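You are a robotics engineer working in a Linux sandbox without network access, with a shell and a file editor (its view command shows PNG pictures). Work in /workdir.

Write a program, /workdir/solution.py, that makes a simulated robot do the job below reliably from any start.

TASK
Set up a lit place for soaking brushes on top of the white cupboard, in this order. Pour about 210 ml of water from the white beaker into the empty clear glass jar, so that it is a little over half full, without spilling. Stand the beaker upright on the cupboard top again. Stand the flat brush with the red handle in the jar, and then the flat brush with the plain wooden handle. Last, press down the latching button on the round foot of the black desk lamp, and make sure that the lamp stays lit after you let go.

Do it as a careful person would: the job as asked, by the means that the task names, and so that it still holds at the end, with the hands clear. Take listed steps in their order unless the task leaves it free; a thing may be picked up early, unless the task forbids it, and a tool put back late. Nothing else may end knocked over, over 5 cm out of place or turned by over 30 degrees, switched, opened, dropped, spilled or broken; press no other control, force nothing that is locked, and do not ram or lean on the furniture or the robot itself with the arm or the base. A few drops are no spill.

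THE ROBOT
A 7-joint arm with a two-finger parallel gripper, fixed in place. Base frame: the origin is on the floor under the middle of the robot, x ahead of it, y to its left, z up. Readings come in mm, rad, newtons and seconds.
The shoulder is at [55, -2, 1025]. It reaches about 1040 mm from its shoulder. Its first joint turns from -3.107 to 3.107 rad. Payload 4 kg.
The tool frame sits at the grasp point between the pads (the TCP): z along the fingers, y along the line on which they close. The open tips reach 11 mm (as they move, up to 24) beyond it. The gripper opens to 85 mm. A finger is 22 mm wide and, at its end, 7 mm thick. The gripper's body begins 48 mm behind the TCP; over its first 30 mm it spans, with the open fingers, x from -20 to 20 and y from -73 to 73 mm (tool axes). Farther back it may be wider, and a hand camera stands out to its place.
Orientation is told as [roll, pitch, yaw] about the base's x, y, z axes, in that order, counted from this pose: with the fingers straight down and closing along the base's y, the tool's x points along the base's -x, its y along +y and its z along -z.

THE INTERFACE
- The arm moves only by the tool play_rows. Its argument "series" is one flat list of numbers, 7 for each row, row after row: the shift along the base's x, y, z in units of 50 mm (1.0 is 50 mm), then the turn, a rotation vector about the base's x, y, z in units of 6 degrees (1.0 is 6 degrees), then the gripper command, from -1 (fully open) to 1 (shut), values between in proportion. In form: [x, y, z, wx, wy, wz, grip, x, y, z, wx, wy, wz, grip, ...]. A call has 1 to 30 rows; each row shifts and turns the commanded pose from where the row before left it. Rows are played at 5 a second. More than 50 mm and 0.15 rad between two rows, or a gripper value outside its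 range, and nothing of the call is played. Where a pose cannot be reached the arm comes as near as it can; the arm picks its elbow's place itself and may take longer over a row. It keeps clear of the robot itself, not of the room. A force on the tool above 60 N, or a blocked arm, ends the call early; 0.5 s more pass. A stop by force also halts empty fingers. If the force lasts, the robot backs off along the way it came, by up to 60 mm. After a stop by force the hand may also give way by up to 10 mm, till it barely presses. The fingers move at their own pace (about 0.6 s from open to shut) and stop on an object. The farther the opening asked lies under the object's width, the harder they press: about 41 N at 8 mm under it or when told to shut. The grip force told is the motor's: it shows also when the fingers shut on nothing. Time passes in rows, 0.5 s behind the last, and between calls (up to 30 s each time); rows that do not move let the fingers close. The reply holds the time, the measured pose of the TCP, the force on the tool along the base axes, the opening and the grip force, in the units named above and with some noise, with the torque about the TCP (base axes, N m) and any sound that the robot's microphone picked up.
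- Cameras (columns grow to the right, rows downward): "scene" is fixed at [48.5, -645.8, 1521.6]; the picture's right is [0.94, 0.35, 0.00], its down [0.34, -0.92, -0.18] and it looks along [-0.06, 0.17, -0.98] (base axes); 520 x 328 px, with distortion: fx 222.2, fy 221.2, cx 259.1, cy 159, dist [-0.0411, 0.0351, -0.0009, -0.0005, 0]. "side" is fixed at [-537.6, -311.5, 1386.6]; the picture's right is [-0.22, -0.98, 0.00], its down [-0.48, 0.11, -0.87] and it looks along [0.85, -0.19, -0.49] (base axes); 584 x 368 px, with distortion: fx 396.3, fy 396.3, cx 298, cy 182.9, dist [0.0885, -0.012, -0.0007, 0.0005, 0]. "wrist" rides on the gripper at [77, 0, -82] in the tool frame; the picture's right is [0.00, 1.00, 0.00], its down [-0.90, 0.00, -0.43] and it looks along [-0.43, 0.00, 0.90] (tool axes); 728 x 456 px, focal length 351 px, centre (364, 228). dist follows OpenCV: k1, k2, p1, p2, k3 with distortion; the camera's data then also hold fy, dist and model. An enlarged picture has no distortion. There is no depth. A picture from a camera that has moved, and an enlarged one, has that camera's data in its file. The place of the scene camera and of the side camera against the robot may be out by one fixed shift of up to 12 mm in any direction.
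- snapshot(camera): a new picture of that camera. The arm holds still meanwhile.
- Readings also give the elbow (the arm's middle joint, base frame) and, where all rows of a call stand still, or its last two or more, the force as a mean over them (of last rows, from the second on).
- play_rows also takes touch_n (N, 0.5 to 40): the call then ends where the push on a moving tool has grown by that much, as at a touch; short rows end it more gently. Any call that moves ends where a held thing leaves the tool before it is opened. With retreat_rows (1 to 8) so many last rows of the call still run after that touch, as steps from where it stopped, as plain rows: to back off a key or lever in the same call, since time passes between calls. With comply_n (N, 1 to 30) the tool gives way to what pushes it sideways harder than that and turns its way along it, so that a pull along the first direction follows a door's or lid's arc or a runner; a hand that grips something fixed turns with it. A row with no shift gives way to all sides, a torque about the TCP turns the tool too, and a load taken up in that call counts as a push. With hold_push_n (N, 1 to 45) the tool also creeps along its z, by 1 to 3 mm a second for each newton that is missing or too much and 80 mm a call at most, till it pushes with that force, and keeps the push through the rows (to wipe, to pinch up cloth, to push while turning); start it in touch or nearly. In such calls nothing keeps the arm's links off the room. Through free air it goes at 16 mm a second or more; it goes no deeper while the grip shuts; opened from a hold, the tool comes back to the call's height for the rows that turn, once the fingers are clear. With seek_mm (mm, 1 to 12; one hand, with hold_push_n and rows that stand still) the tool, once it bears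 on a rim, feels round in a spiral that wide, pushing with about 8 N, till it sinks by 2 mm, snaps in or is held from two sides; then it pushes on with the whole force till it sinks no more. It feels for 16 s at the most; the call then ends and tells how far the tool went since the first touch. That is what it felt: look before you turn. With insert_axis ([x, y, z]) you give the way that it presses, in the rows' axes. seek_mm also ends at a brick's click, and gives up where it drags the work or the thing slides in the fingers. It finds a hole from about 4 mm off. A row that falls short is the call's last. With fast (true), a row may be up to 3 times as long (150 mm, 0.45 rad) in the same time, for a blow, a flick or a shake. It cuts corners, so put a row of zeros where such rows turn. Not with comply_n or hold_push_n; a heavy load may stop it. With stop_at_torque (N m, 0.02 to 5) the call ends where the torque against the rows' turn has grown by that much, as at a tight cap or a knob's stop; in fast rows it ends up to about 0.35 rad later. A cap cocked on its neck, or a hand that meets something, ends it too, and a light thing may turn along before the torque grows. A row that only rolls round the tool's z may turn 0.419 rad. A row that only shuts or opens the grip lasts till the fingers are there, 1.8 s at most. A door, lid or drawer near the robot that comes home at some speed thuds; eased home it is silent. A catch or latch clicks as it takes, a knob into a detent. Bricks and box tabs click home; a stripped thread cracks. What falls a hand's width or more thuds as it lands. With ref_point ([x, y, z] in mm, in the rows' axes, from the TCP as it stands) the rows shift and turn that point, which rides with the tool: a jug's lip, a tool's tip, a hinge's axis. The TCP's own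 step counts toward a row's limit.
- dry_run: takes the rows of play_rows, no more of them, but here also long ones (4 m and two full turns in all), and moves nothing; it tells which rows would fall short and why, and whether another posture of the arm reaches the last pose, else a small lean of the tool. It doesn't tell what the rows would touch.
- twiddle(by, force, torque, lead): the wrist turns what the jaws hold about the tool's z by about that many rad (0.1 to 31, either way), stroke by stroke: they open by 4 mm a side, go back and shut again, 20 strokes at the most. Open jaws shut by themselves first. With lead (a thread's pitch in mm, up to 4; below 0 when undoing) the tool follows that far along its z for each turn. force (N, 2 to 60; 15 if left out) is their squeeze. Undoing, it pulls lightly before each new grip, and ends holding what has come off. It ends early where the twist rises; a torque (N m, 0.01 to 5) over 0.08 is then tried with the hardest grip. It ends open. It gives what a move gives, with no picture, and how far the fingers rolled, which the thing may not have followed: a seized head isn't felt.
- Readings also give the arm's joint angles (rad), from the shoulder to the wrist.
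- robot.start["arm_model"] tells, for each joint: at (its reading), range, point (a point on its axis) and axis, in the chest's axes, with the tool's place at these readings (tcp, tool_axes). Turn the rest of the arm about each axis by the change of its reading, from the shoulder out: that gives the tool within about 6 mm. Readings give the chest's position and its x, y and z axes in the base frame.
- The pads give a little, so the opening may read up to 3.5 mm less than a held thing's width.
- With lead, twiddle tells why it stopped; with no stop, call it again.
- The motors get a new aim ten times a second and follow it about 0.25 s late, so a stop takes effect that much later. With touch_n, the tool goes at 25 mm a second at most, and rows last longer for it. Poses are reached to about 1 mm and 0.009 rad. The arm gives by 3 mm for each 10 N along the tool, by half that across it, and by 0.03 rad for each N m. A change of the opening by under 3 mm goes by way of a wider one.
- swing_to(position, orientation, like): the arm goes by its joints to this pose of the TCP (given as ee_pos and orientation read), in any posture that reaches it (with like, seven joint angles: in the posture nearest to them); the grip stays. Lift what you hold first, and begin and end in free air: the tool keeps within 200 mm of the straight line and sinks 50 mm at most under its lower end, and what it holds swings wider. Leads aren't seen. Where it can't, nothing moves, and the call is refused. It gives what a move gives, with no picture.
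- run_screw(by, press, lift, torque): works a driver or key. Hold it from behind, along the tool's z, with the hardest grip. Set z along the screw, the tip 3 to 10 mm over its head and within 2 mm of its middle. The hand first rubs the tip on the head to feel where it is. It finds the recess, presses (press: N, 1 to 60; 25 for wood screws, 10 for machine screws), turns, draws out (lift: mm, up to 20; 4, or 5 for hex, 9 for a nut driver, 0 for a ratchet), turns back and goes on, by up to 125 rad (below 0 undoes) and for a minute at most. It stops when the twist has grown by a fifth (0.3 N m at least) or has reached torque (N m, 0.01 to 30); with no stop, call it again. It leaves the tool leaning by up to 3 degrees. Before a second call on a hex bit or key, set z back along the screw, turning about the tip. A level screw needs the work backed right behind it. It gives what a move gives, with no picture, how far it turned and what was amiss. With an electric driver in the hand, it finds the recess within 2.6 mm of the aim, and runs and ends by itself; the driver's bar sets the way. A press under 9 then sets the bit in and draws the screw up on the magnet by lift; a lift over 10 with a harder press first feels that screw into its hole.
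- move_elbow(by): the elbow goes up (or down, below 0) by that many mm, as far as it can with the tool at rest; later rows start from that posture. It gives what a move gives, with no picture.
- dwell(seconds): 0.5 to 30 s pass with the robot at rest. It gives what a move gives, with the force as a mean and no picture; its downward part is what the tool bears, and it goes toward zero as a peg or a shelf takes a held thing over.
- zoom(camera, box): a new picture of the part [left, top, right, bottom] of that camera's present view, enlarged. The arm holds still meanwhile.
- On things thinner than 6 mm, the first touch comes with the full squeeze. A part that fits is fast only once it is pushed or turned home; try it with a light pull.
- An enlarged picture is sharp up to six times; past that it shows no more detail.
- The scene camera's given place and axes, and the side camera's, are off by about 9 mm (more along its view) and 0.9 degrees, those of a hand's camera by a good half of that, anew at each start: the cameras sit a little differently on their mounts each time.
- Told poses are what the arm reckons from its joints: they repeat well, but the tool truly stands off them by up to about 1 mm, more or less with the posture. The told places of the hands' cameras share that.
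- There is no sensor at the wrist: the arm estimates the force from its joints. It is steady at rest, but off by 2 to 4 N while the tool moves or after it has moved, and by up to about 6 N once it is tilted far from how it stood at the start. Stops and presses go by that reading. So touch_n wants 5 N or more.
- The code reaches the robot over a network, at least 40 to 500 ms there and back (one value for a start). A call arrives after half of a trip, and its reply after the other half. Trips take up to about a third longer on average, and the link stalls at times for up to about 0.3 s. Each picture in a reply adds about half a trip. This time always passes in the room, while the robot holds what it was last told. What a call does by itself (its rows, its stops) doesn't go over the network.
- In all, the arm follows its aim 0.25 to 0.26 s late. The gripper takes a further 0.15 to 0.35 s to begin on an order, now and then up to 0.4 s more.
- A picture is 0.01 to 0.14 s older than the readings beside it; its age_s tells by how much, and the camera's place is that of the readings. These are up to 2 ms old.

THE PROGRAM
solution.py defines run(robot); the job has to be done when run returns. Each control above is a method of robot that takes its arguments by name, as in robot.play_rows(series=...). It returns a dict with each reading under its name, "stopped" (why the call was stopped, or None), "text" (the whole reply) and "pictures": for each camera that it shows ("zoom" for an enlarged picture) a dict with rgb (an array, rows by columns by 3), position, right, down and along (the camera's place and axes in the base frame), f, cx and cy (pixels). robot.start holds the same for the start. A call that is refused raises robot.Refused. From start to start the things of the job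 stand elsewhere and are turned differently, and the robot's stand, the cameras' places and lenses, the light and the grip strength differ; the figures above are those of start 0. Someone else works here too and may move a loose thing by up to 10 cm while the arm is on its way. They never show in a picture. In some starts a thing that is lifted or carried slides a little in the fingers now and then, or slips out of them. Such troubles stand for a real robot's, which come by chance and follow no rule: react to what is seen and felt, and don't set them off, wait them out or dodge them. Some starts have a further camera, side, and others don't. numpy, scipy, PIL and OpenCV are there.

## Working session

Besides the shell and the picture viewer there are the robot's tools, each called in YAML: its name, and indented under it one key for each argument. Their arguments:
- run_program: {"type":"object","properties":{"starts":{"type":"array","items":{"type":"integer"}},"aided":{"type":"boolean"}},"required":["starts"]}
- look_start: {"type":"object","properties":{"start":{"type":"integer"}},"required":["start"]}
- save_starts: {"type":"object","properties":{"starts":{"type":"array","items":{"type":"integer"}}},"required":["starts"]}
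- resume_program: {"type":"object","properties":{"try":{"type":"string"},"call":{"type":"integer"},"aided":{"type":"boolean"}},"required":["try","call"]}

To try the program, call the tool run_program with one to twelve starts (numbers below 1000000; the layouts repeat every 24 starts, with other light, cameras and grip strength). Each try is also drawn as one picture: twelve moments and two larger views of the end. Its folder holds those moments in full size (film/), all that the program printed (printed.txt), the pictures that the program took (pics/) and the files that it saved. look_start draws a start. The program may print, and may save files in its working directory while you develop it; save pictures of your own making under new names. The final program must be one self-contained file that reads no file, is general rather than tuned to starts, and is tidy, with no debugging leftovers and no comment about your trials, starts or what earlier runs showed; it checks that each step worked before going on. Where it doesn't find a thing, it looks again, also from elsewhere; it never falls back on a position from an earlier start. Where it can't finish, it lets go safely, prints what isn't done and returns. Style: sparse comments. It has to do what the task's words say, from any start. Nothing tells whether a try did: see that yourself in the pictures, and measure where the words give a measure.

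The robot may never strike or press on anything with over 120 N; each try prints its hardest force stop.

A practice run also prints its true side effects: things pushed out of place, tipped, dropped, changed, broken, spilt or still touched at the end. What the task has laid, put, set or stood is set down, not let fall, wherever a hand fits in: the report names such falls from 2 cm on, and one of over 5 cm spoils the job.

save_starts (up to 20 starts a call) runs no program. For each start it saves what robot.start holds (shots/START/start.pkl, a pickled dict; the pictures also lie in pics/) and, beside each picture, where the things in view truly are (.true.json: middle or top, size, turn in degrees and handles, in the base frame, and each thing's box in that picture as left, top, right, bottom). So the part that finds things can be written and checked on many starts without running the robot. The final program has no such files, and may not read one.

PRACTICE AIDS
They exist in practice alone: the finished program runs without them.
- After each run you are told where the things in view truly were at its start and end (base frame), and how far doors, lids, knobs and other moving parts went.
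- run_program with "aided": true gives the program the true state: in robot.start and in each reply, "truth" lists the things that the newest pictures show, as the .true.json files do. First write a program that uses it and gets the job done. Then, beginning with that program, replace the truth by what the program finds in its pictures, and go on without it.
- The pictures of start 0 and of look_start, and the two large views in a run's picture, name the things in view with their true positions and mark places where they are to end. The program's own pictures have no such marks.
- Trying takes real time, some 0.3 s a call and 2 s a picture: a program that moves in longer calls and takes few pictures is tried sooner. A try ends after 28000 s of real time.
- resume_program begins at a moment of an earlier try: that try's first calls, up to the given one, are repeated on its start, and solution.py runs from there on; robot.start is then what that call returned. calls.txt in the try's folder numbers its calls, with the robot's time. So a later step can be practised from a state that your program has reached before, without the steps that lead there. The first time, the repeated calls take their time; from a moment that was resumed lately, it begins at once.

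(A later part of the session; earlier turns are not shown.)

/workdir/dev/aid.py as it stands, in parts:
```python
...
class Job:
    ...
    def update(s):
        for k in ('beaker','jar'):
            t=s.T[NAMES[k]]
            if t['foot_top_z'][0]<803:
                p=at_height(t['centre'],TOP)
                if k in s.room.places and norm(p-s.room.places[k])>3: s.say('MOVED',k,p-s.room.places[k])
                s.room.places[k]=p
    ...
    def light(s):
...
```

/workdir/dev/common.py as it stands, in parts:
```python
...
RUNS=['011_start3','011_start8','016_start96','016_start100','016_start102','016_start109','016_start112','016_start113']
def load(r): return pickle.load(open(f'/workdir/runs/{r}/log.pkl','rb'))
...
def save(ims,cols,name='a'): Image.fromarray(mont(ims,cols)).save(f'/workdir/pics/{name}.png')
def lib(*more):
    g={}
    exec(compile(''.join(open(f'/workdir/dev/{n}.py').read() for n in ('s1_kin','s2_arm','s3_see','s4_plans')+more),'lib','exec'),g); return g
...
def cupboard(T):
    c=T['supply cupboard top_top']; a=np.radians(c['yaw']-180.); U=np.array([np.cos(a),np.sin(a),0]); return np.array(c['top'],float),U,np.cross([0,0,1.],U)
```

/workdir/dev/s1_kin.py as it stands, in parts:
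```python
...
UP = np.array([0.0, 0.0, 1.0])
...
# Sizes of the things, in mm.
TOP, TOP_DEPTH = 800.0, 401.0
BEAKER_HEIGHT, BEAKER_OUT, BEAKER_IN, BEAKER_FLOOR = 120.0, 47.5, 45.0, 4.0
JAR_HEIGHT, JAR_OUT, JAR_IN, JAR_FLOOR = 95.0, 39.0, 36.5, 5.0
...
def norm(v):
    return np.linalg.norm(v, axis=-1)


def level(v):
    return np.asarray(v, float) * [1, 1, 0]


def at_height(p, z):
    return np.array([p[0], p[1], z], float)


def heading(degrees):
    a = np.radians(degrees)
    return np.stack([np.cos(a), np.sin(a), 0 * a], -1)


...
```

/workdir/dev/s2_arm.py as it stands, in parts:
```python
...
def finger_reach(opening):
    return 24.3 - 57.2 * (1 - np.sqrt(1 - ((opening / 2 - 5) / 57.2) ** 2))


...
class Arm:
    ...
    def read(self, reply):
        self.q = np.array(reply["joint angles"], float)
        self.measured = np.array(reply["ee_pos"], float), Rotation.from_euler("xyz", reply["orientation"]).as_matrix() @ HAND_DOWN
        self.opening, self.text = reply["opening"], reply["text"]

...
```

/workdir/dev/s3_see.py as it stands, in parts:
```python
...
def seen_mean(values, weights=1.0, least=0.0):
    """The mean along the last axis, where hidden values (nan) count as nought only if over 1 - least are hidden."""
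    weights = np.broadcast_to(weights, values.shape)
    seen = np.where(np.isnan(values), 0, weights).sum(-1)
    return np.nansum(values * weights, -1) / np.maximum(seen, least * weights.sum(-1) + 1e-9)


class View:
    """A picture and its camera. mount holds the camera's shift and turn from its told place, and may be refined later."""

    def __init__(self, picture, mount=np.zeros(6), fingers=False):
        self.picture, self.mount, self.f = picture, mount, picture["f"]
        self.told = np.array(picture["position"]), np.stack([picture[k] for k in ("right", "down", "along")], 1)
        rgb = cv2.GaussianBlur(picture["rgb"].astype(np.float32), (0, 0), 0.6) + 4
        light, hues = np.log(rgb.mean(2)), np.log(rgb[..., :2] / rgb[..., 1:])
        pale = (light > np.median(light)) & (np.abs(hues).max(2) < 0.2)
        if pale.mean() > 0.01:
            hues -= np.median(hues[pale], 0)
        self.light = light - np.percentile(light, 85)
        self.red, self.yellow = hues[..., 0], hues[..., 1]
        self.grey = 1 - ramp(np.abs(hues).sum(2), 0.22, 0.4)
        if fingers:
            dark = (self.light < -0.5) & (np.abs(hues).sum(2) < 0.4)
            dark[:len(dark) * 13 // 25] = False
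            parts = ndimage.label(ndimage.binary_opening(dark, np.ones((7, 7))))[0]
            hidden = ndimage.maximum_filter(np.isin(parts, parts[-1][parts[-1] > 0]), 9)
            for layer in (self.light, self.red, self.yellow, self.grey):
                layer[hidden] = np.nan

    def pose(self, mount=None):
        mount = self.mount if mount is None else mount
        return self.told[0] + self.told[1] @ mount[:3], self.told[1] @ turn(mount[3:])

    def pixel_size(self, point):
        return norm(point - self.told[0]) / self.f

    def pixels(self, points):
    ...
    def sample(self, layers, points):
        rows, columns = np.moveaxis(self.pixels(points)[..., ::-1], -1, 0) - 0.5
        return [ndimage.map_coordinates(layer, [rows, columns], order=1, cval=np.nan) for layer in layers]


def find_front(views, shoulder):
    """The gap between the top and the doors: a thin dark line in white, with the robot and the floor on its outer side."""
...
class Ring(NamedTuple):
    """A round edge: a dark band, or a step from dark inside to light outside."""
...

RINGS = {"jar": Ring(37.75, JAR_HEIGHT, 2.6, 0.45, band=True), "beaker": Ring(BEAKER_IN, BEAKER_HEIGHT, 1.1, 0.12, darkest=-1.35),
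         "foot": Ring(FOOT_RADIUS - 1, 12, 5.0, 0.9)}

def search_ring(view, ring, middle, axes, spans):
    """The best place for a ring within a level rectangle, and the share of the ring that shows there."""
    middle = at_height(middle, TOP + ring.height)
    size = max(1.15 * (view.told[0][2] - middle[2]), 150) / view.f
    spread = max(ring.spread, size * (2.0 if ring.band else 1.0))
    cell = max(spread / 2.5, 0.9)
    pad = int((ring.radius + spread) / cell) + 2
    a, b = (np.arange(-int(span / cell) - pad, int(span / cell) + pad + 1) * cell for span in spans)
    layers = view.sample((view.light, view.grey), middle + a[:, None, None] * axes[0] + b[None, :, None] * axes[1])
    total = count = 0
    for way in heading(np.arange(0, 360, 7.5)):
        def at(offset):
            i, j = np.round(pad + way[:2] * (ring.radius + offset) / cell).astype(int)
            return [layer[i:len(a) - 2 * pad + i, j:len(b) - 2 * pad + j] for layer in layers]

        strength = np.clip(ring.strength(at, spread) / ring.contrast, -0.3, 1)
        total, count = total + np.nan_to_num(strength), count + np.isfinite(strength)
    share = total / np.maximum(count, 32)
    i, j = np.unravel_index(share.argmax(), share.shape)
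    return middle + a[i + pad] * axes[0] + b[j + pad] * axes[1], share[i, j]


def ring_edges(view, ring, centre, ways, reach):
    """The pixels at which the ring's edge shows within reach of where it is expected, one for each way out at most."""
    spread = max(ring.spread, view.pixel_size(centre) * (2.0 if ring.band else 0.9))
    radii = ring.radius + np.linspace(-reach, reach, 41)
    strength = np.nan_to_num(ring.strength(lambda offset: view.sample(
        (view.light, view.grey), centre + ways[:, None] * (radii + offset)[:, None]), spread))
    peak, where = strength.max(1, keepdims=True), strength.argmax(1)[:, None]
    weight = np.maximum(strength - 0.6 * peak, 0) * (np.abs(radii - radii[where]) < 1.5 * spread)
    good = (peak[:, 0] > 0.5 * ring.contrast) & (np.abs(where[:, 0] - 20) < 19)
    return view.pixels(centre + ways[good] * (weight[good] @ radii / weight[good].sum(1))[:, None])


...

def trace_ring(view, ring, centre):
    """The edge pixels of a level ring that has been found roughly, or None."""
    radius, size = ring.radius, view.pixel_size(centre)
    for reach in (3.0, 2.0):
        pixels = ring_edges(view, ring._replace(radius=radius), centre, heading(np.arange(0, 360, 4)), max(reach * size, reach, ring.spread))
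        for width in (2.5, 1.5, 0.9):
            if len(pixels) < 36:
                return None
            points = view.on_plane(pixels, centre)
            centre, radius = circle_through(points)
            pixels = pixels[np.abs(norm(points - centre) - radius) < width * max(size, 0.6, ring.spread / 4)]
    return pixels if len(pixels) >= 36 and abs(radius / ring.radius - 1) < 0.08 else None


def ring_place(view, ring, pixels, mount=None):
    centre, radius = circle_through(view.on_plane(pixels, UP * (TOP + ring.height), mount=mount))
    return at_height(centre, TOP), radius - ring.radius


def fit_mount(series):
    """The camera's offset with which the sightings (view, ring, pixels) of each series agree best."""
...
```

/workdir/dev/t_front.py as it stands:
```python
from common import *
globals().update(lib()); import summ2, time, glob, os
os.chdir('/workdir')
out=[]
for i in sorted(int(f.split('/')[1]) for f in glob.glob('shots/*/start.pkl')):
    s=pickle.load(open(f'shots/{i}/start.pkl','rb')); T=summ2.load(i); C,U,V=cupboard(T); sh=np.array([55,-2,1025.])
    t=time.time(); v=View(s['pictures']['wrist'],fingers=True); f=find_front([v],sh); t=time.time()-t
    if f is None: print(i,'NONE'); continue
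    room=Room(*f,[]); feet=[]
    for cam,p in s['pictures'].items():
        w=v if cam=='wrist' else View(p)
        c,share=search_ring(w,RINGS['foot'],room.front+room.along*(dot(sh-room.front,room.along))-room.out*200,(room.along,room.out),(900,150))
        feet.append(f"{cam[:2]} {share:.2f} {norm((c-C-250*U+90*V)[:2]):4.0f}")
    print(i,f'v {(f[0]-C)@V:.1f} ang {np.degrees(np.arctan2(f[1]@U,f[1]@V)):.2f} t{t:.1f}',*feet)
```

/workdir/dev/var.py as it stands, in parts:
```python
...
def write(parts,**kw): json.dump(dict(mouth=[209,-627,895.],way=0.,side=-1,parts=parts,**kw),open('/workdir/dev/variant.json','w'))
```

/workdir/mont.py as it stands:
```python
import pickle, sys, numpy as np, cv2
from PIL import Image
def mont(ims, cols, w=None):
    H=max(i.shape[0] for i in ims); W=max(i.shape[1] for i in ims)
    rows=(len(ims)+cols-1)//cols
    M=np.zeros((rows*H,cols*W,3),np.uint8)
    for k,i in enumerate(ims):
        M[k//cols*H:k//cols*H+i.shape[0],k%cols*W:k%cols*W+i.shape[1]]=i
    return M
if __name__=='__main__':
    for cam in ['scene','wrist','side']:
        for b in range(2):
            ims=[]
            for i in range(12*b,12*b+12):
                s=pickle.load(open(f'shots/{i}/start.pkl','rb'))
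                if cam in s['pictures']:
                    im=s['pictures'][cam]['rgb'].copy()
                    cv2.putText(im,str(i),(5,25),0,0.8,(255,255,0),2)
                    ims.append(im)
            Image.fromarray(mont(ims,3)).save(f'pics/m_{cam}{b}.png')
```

```bash
cd /workdir/dev && cat > t_ring.py <<'E'
from common import *
globals().update(lib()); import time
NAMES={'beaker':'white beaker','jar':'water jar'}
mounts={}
for r in RUNS:
    L=load(r); T=L[0][2]; C,U,V=cupboard(T); mount=np.zeros(6); series={'jar':[],'beaker':[]}; line=[]; views=[]
    t0=time.time()
    for n,p,T,*_ in L:
        if n not in('wide','jar','beaker'): continue
        v=View(p,mount,True); views.append(v)
        for k in series:
            c,share=search_ring(v,RINGS[k],C,(U,V),(560,215)); true=at_height(T[NAMES[k]]['centre'],TOP)
            px=trace_ring(v,RINGS[k],c) if share>.4 else None
            line.append(f"{n[0]}{k[0]} {share:.2f}/{norm(level(c-true)):.0f}/{0 if px is None else len(px)}")
            if px is not None and share>.5 and norm(level(c-true))<25: series[k].append((v,RINGS[k],px))
    print(r,f'{time.time()-t0:.1f}s',' '.join(line))
    mount[:]=fit_mount(list(series.values())); mounts[r]=mount.copy()
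    f=find_front(views[:3],np.array([55,-2,1025.]))
    print('   mount',mount[:3],np.degrees(mount[3:]),f'front {(f[0]-C)@V:.1f} {np.degrees(np.arctan2(f[1]@U,f[1]@V)):.2f}')
    for k in series:
        true=at_height(L[0][2][NAMES[k]]['centre'],TOP)
        print('   ',k,*[np.r_[(ring_place(*s)[0]-true)[:2],ring_place(*s)[1]].round(1) for s in series[k]])
pickle.dump(mounts,open('mounts.pkl','wb'))
E
python t_ring.py
```

```text
011_start3 2.1s wj 0.93/7/84 wb 1.00/6/90 wj 0.12/386/0 wb 0.36/62/0 wj 0.13/319/0 wb 0.33/272/0 jj 0.73/5/85 jb 0.41/70/0 jj 0.98/6/90 jb 0.99/3/90 bj 0.08/128/0 bb 0.85/5/61 bj 0.47/7/80 bb 0.68/5/86
   mount [2.36 3.2  5.56] [0.24 0.19 0.41] front 201.7 -0.04
    jar [ 1.   0.7 -0.4] [ 0.7 -0.2 -0.4] [ 1.1  0.7 -0.1]
    beaker [ 0.7  0.7 -0.1] [ 0.7  0.9 -0.1] [ 0.9  1.2 -0. ] [1.1 1.  0.1]
011_start8 2.0s wj 0.93/4/69 wb 1.00/4/90 wj 0.11/360/0 wb 0.98/4/64 wj 0.20/5/0 wb 0.98/7/90 jj 0.96/4/87 jb 0.31/97/0 jj 0.94/6/85 jb 0.49/543/0 bj 0.34/6/0 bb 0.98/5/84 bj 0.11/343/0 bb 1.00/4/90
   mount [1.21 5.34 3.54] [ 0.29 -0.36 -0.09] front 202.6 -0.07
    jar [-0.7  0.5 -0.4] [-0.5  0.7 -0.5] [-0.5  0.5 -0.3]
    beaker [-0.7  1.2  0. ] [-1.1  1.3 -0.3] [-1.2  0.7 -0.1] [-0.8  0.6  0. ] [-0.4  0.7  0. ]
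016_start96 2.0s wj 0.92/7/84 wb 1.00/6/90 wj 0.13/311/0 wb 1.00/7/90 wj 0.88/8/54 wb 1.00/10/74 jj 0.95/7/87 jb 0.27/336/0 jj 0.54/8/87 jb 0.43/618/0 bj 0.11/394/0 bb 0.99/7/86 bj 0.14/296/0 bb 1.00/7/90
   mount [-3.34  6.82  2.05] [ 0.41 -0.19 -0.15] front 201.2 -0.01
    jar [-0.1  0.  -0.5] [ 0.3 -0.2 -0.3] [ 0.1 -0.1 -0.4] [-0.3 -0.1 -0.3]
    beaker [-0.2  0.6 -0.1] [-0.3  1.  -0.1] [-0.1  0.1 -0.3] [-0.2  0.2 -0. ] [-0.  -0.1 -0. ]
016_start100 2.0s wj 0.38/9/0 wb 0.89/11/90 wj 0.12/5/0 wb 0.95/7/90 wj 0.45/7/82 wb 0.86/10/89 jj 0.28/5/0 jb 0.32/69/0 jj 0.24/10/0 jb 0.41/9/0 bj 0.08/320/0 bb 0.63/5/89 bj 0.11/318/0 bb 0.52/10/41Traceback (most recent call last):
  File "/workdir/dev/t_ring.py", line 17, in <module>
    mount[:]=fit_mount(list(series.values())); mounts[r]=mount.copy()
             ~~~~~~~~~^^^^^^^^^^^^^^^^^^^^^^^
  File "lib", line 577, in fit_mount
    return func(*args, **kwargs)
    vector_fun = VectorFunction(
        fun_wrapped,
    ...<6 lines>...
        workers=workers
    )
    self._update_fun()
    ~~~~~~~~~~~~~~~~^^
    self.f = self.fun_wrapped(xp_copy(self.x))
             ~~~~~~~~~~~~~~~~^^^^^^^^^^^^^^^^^
    return np.atleast_1d(self.fun(x))
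                         ~~~~~~~~^^^
    return self.f(x, *self.args, **self.kwargs)
           ~~~~~~^^^^^^^^^^^^^^^^^^^^^^^^^^^^^^
  File "lib", line 570, in errors
ValueError: not enough values to unpack (expected 2, got 0)
```

```bash
cd /workdir/dev && python - <<'E'
s=open('s3_see.py').read()
a=s.index('def search_ring'); b=s.index('def ring_edges')
s=s[:a]+'''def search_ring(view, ring, middle, axes, spans):
    """The best place and radius for a ring within a level rectangle, and the share of the ring that shows there."""
    middle = at_height(middle, TOP + ring.height)
    size = max(1.15 * (view.told[0][2] - middle[2]), 120) / view.f
    spread = max(ring.spread, size * (2.0 if ring.band else 1.0))
    cell, radii = max(spread / 2.5, 0.9), ring.radius * np.linspace(0.95, 1.05, 5)
    pad = int(radii[-1] / cell) + 2
    a, b = (np.arange(-int(span / cell) - pad, int(span / cell) + pad + 1) * cell for span in spans)
    layers = view.sample((view.light, view.grey), middle + a[:, None, None] * axes[0] + b[None, :, None] * axes[1])
    total, count = np.zeros((2, len(radii), len(a) - 2 * pad, len(b) - 2 * pad), np.float32)
    for way in heading(np.arange(0, 360, 7.5))[:, :2] / cell:
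        strength = ring.strength(lambda by: [np.roll(layer, -np.round(way * by).astype(int), (0, 1)) for layer in layers], spread)
        seen, strength = np.isfinite(strength), np.nan_to_num(np.clip(strength / ring.contrast, -0.3, 1))
        for k, (i, j) in enumerate(np.round(pad + way * radii[:, None]).astype(int)):
            window = np.s_[i:i + total.shape[1], j:j + total.shape[2]]
            total[k] += strength[window]
            count[k] += seen[window]
    share = total / np.maximum(count, 32)
    k, i, j = np.unravel_index(share.argmax(), share.shape)
    return middle + a[i + pad] * axes[0] + b[j + pad] * axes[1], radii[k], share.max()


'''+s[b:]
s=s.replace('''def trace_ring(view, ring, centre):
    """The edge pixels of a level ring that has been found roughly, or None."""
    radius, size = ring.radius, view.pixel_size(centre)
''','''def trace_ring(view, ring, centre, radius):
    """The edge pixels of a level ring that has been found roughly, or None."""
    size = view.pixel_size(centre)
''').replace('Ring(37.75,','Ring(37.4,')
open('s3_see.py','w').write(s)
E
sed -i 's/c,share=search_ring/c,rad,share=search_ring/; s/trace_ring(v,RINGS\[k\],c)/trace_ring(v,RINGS[k],c,rad)/' t_ring.py t_front.py; python t_ring.py
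```

```text
011_start3 3.8s wj 0.85/7/84 wb 1.00/5/90 wj 0.13/395/0 wb 0.38/61/0 wj 0.14/320/0 wb 0.34/272/0 jj 0.92/5/85 jb 0.43/70/0 jj 0.86/6/90 jb 1.00/4/90 bj 0.10/325/0 bb 0.94/6/86 bj 0.70/8/80 bb 0.92/5/86
   mount [2.06 3.12 6.14] [0.24 0.21 0.38] front 201.5 -0.07
    jar [ 1.   1.  -0.1] [ 0.9 -0.  -0.2] [1.  0.9 0.2] [0.8 1.2 0.1]
    beaker [ 1.1  1.  -0.2] [ 1.1  1.1 -0.2] [1.2 1.2 0. ] [1.4 1.  0.1]
011_start8 3.9s wj 0.92/4/69 wb 0.99/4/90 wj 0.13/342/0 wb 0.98/6/64 wj 0.23/3/0 wb 0.98/7/90 jj 0.92/5/87 jb 0.34/95/0 jj 0.94/6/85 jb 0.50/542/0 bj 0.34/7/0 bb 0.97/5/84 bj 0.12/340/0 bb 1.00/4/90
   mount [1.12 5.29 3.85] [ 0.3  -0.34 -0.08] front 202.4 -0.07
    jar [-0.9  0.6 -0.1] [-0.5  0.7 -0.2] [-0.6  0.5  0. ]
    beaker [-0.7  1.1 -0. ] [-1.1  1.3 -0.3] [-1.1  0.6 -0.2] [-0.8  0.5 -0. ] [-0.3  0.7 -0. ]
016_start96 3.9s wj 0.95/7/84 wb 1.00/6/90 wj 0.14/376/0 wb 1.00/7/90 wj 0.87/8/54 wb 1.00/10/74 jj 0.96/7/87 jb 0.30/338/0 jj 0.80/8/87 jb 0.49/621/0 bj 0.12/409/0 bb 0.99/7/86 bj 0.14/298/0 bb 1.00/7/90
   mount [-3.39  6.66  2.28] [ 0.39 -0.18 -0.15] front 201.2 -0.16
    jar [-0.2  0.1 -0.2] [ 0.3 -0.1 -0. ] [ 0.1 -0.1 -0.1] [-0.3 -0.1 -0. ]
    beaker [-0.2  0.4 -0.1] [-0.3  0.9 -0.1] [-0.   0.  -0.3] [-0.2  0.2 -0.1] [ 0.  -0.1 -0.1]
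016_start100 4.0s wj 0.80/8/86 wb 1.00/11/90 wj 0.12/3/0 wb 1.00/7/90 wj 0.91/7/82 wb 1.00/11/89 jj 0.92/6/89 jb 0.35/71/0 jj 0.88/8/85 jb 0.44/8/0 bj 0.09/309/0 bb 0.97/7/89 bj 0.14/316/0 bb 1.00/7/87
   mount [ 0.53  6.47 -4.79] [-0.32 -0.27  0.32] front 200.4 -0.03
    jar [-1.  -0.1  0.1] [-0.4  0.1 -0.1] [-0.3  0.1 -0. ] [-0.6 -0.3  0.1]
    beaker [-1.   0.9 -0.3] [-0.3  0.6 -0.3] [-0.5  0.8 -0.2] [-0.5  0.8 -0. ] [-0.1  0.4 -0.3]
016_start102 3.8s wj 0.86/12/88 wb 0.36/44/0 wj 0.10/522/0 wb 0.99/12/90 wj 0.09/299/0 wb 0.45/78/0 jj 0.93/8/87 jb 0.32/52/0 jj 0.93/8/87 jb 0.39/44/0 bj 0.07/349/0 bb 0.95/9/84 bj 0.86/8/88 bb 0.92/10/85
   mount [-1.07 -6.13 -3.96] [ 0.33  0.31 -0.69] front 202.1 0.15
    jar [0.1 1.1 0.1] [0.3 0.8 0. ] [0.2 0.6 0.2] [-0.2  0.4  0. ]
    beaker [-1.   0.9 -0.3] [-1.4  1.1  0. ] [-1.1  1.2 -0.1]
016_start109 3.8s wj 0.75/3/90 wb 0.50/83/0 wj 0.76/5/50 wb 1.00/4/90 wj 0.12/265/0 wb 0.52/95/0 jj 0.97/1/87 jb 0.34/79/0 jj 0.88/1/86 jb 0.72/3/43 bj 0.15/345/0 bb 1.00/2/86 bj 0.66/6/38 bb 0.93/2/84
   mount [ 0.03 -0.45  5.54] [-0.02  0.18 -0.62] front 200.9 0.02
    jar [-0.9  0.1  0.1] [-0.3 -0.5  0.3] [-0.8 -0.2 -0.1] [-0.7  0.1  0. ] [-0.8 -1.1  0.3]
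    beaker [-1.5 -0.5 -0.1] [-1.2 -1.1 -0.7] [-1.5 -0.9  0.1] [-1.3 -0.7  0.1]
016_start112 3.7s wj 0.94/5/88 wb 0.49/71/0 wj 0.11/568/0 wb 1.00/6/90 wj 0.10/747/0 wb 0.51/70/0 jj 1.00/4/89 jb 0.38/84/0 jj 0.87/4/86 jb 0.35/247/0 bj 0.11/367/0 bb 0.97/4/78 bj 0.28/8/0 bb 0.96/4/86
   mount [-0.97 -2.24 -0.91] [ 0.17 -0.33 -0.07] front 202.2 -0.15
    jar [-0.3  1.   0.1] [-0.2  1.  -0.1] [-0.2  1.1  0.1]
    beaker [-0.8  0.1 -0.2] [-0.6  0.1 -0.1] [-0.6  0.1 -0.1]
016_start113 3.7s wj 0.84/5/87 wb 0.92/2/85 wj 0.05/370/0 wb 0.94/5/89 wj 0.85/6/57 wb 0.45/193/0 jj 0.93/4/86 jb 0.42/87/0 jj 0.85/5/85 jb 0.37/235/0 bj 0.27/11/0 bb 0.96/4/87 bj 0.09/352/0 bb 0.98/4/88
   mount [ 2.61 -1.48 10.19] [ 0.02 -0.01 -0.06] front 200.9 -0.03
    jar [ 1.1 -0.5  0. ] [ 0.9 -0.2 -0. ] [ 1.3 -0.2  0. ] [ 1.4 -0.5  0.1]
    beaker [ 0.1  0.2 -0.3] [ 0.5 -0.  -0.3] [ 0.2  0.5 -0.1] [ 0.5  0.5 -0.3]
```

```bash
cd /workdir/dev && sed -i 's/TOP, TOP_DEPTH = 800.0, 401.0/TOP, TOP_DEPTH = 800.0, 402.0/' s1_kin.py && cat > t_water.py <<'E'
from common import *
globals().update(lib()); import time
mounts=pickle.load(open('mounts.pkl','rb'))
NAMES={'beaker':'white beaker','jar':'water jar'}
ims=[]
for r in RUNS:
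    L=load(r)
    es=[e for e in L if e[0]=='beaker'][:2]+[e for e in L if e[0]=='b_hover'][:1]+[e for e in L if e[0]=='level'][:2]+[e for e in L if e[0]=='back'][:1]
    for n,p,T,*_ in es:
        k='jar' if n in('level','back') else 'beaker'
        v=View(p,mounts[r],True); ring=RINGS[k]
        c,rad,share=search_ring(v,ring,np.array(T[NAMES[k]]['centre'],float),np.eye(3),(20,20)); px=trace_ring(v,ring,c,rad)
        im=np.zeros((160,330,3),np.uint8)
        if px is not None:
            c=ring_place(v,ring,px)[0]; zs=np.arange(20,ring.height-3,.25); rr=(JAR_IN+0*zs) if k=='jar' else 45-(120-zs)*4/120
            P=c+UP*zs[:,None,None]+heading(np.arange(0,360,4))*rr[:,None,None]; cam=v.pose()[0]
            Q=P+(cam-P)*((TOP+ring.height-P[...,2])/(cam[2]-P[...,2]))[...,None]; d=norm(level(Q-c))
            ok=(d<rr[-1]-1.5)
            for lay,col,gain in zip(v.sample((v.light,v.red,v.yellow),P),((255,255,255),(255,80,80),(255,255,0)),(80,400,400)):
                prof=seen_mean(np.where(ok,lay,np.nan)); prof-=np.median(prof)
                cv2.polylines(im,[np.c_[(zs-20)*3.3,80-prof*gain].astype(np.int32)],False,col)
            for z in range(30,120,10): cv2.line(im,(int((z-20)*3.3),150),(int((z-20)*3.3),160 if z%50 else 140),(0,255,0))
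        cv2.putText(im,f'{r[9:]} {n} {share:.2f}',(5,14),0,0.45,(0,255,255),1); ims.append(im)
    ims+= [np.zeros((160,330,3),np.uint8)]*(6-len(es))
save(ims,6)
E
python t_water.py
```

```text
(no output)
```

View /workdir/pics/a.png

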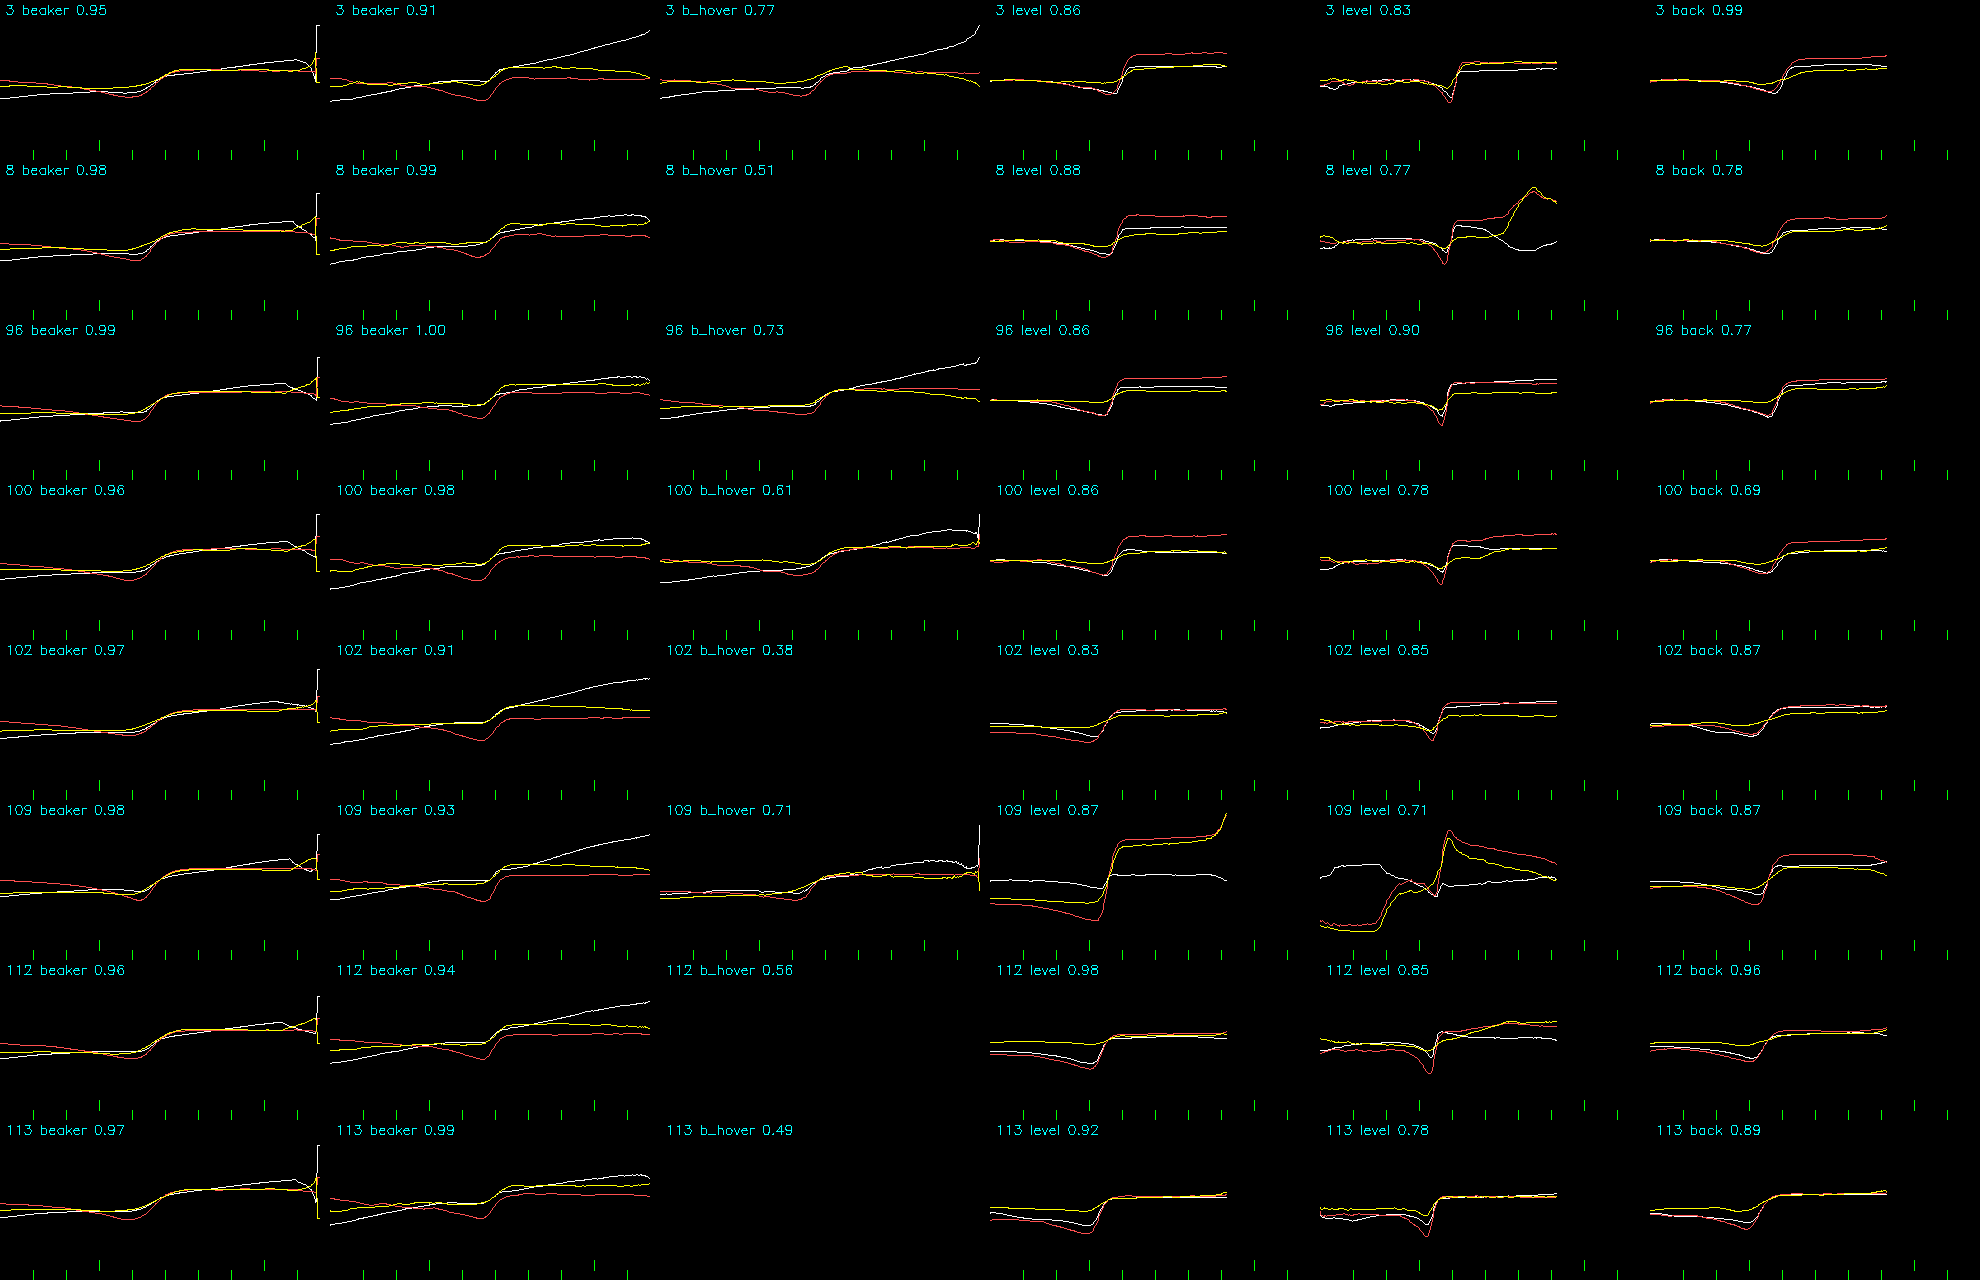

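```bash
cd /workdir/dev && python - <<'E'
s=open('s3_see.py').read()
a=s.index('        if fingers:'); b=s.index('    def pose(self')
s=s[:a]+'''        if opening is not None:
            self.hide(finger_outlines(opening), tool)

    def hide(self, solids, pose):
        """Blanks what lies behind convex solids, given by their corners in the axes of a pose."""
        hidden = np.zeros(self.light.shape, np.uint8)
        for corners in solids:
            cv2.fillConvexPoly(hidden, cv2.convexHull(self.pixels(pose[0] + corners @ pose[1].T).astype(np.int32)), 1)
        for layer in (self.light, self.red, self.yellow, self.grey):
            layer[cv2.dilate(hidden, np.ones((7, 7))) > 0] = np.nan

'''+s[b:]
s=s.replace('mount=np.zeros(6), fingers=False','mount=np.zeros(6), tool=None, opening=None')
s=s.replace('''class View:''','''def finger_outlines(opening):
    half, tip = opening / 2, finger_reach(opening)
    pad = [(half, tip), (half + 12, tip), (half + 18, tip - 40), (half, tip - 40)]
    link = [(half, tip - 38), (half + 22, tip - 36), (0.5 * half + 52, -50), (0.3 * half + 55, -70), (8, -70)]
    return [np.array([(x, side * y, z) for x in (-depth, depth) for y, z in outline])
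            for outline, depth in ((pad, 12), (link, 19)) for side in (-1, 1)]


class View:''')
open('s3_see.py','w').write(s)
E
cat > t_mask.py <<'E'
from common import *
globals().update(lib()); mounts=pickle.load(open('mounts.pkl','rb')); ims=[]
for r in ('016_start102','016_start113'):
    L=load(r)
    for tag in ('wide','b_hover','red_hover','b_lift','red_over','dark'):
        n,p,T,tool,op,_=[e for e in L if e[0]==tag and e[1]['f']>300][0]
        v=View(p,mounts[r],tool,op); im=np.clip(255*(p['rgb']/160.)**.6,0,255).astype(np.uint8); m=np.isnan(v.light).astype(np.uint8)
        im[cv2.morphologyEx(m,cv2.MORPH_GRADIENT,np.ones((2,2)))>0]=(255,0,0); ims.append(im[200:])
save(ims,2)
E
python t_mask.py
```

```text
(no output)
```

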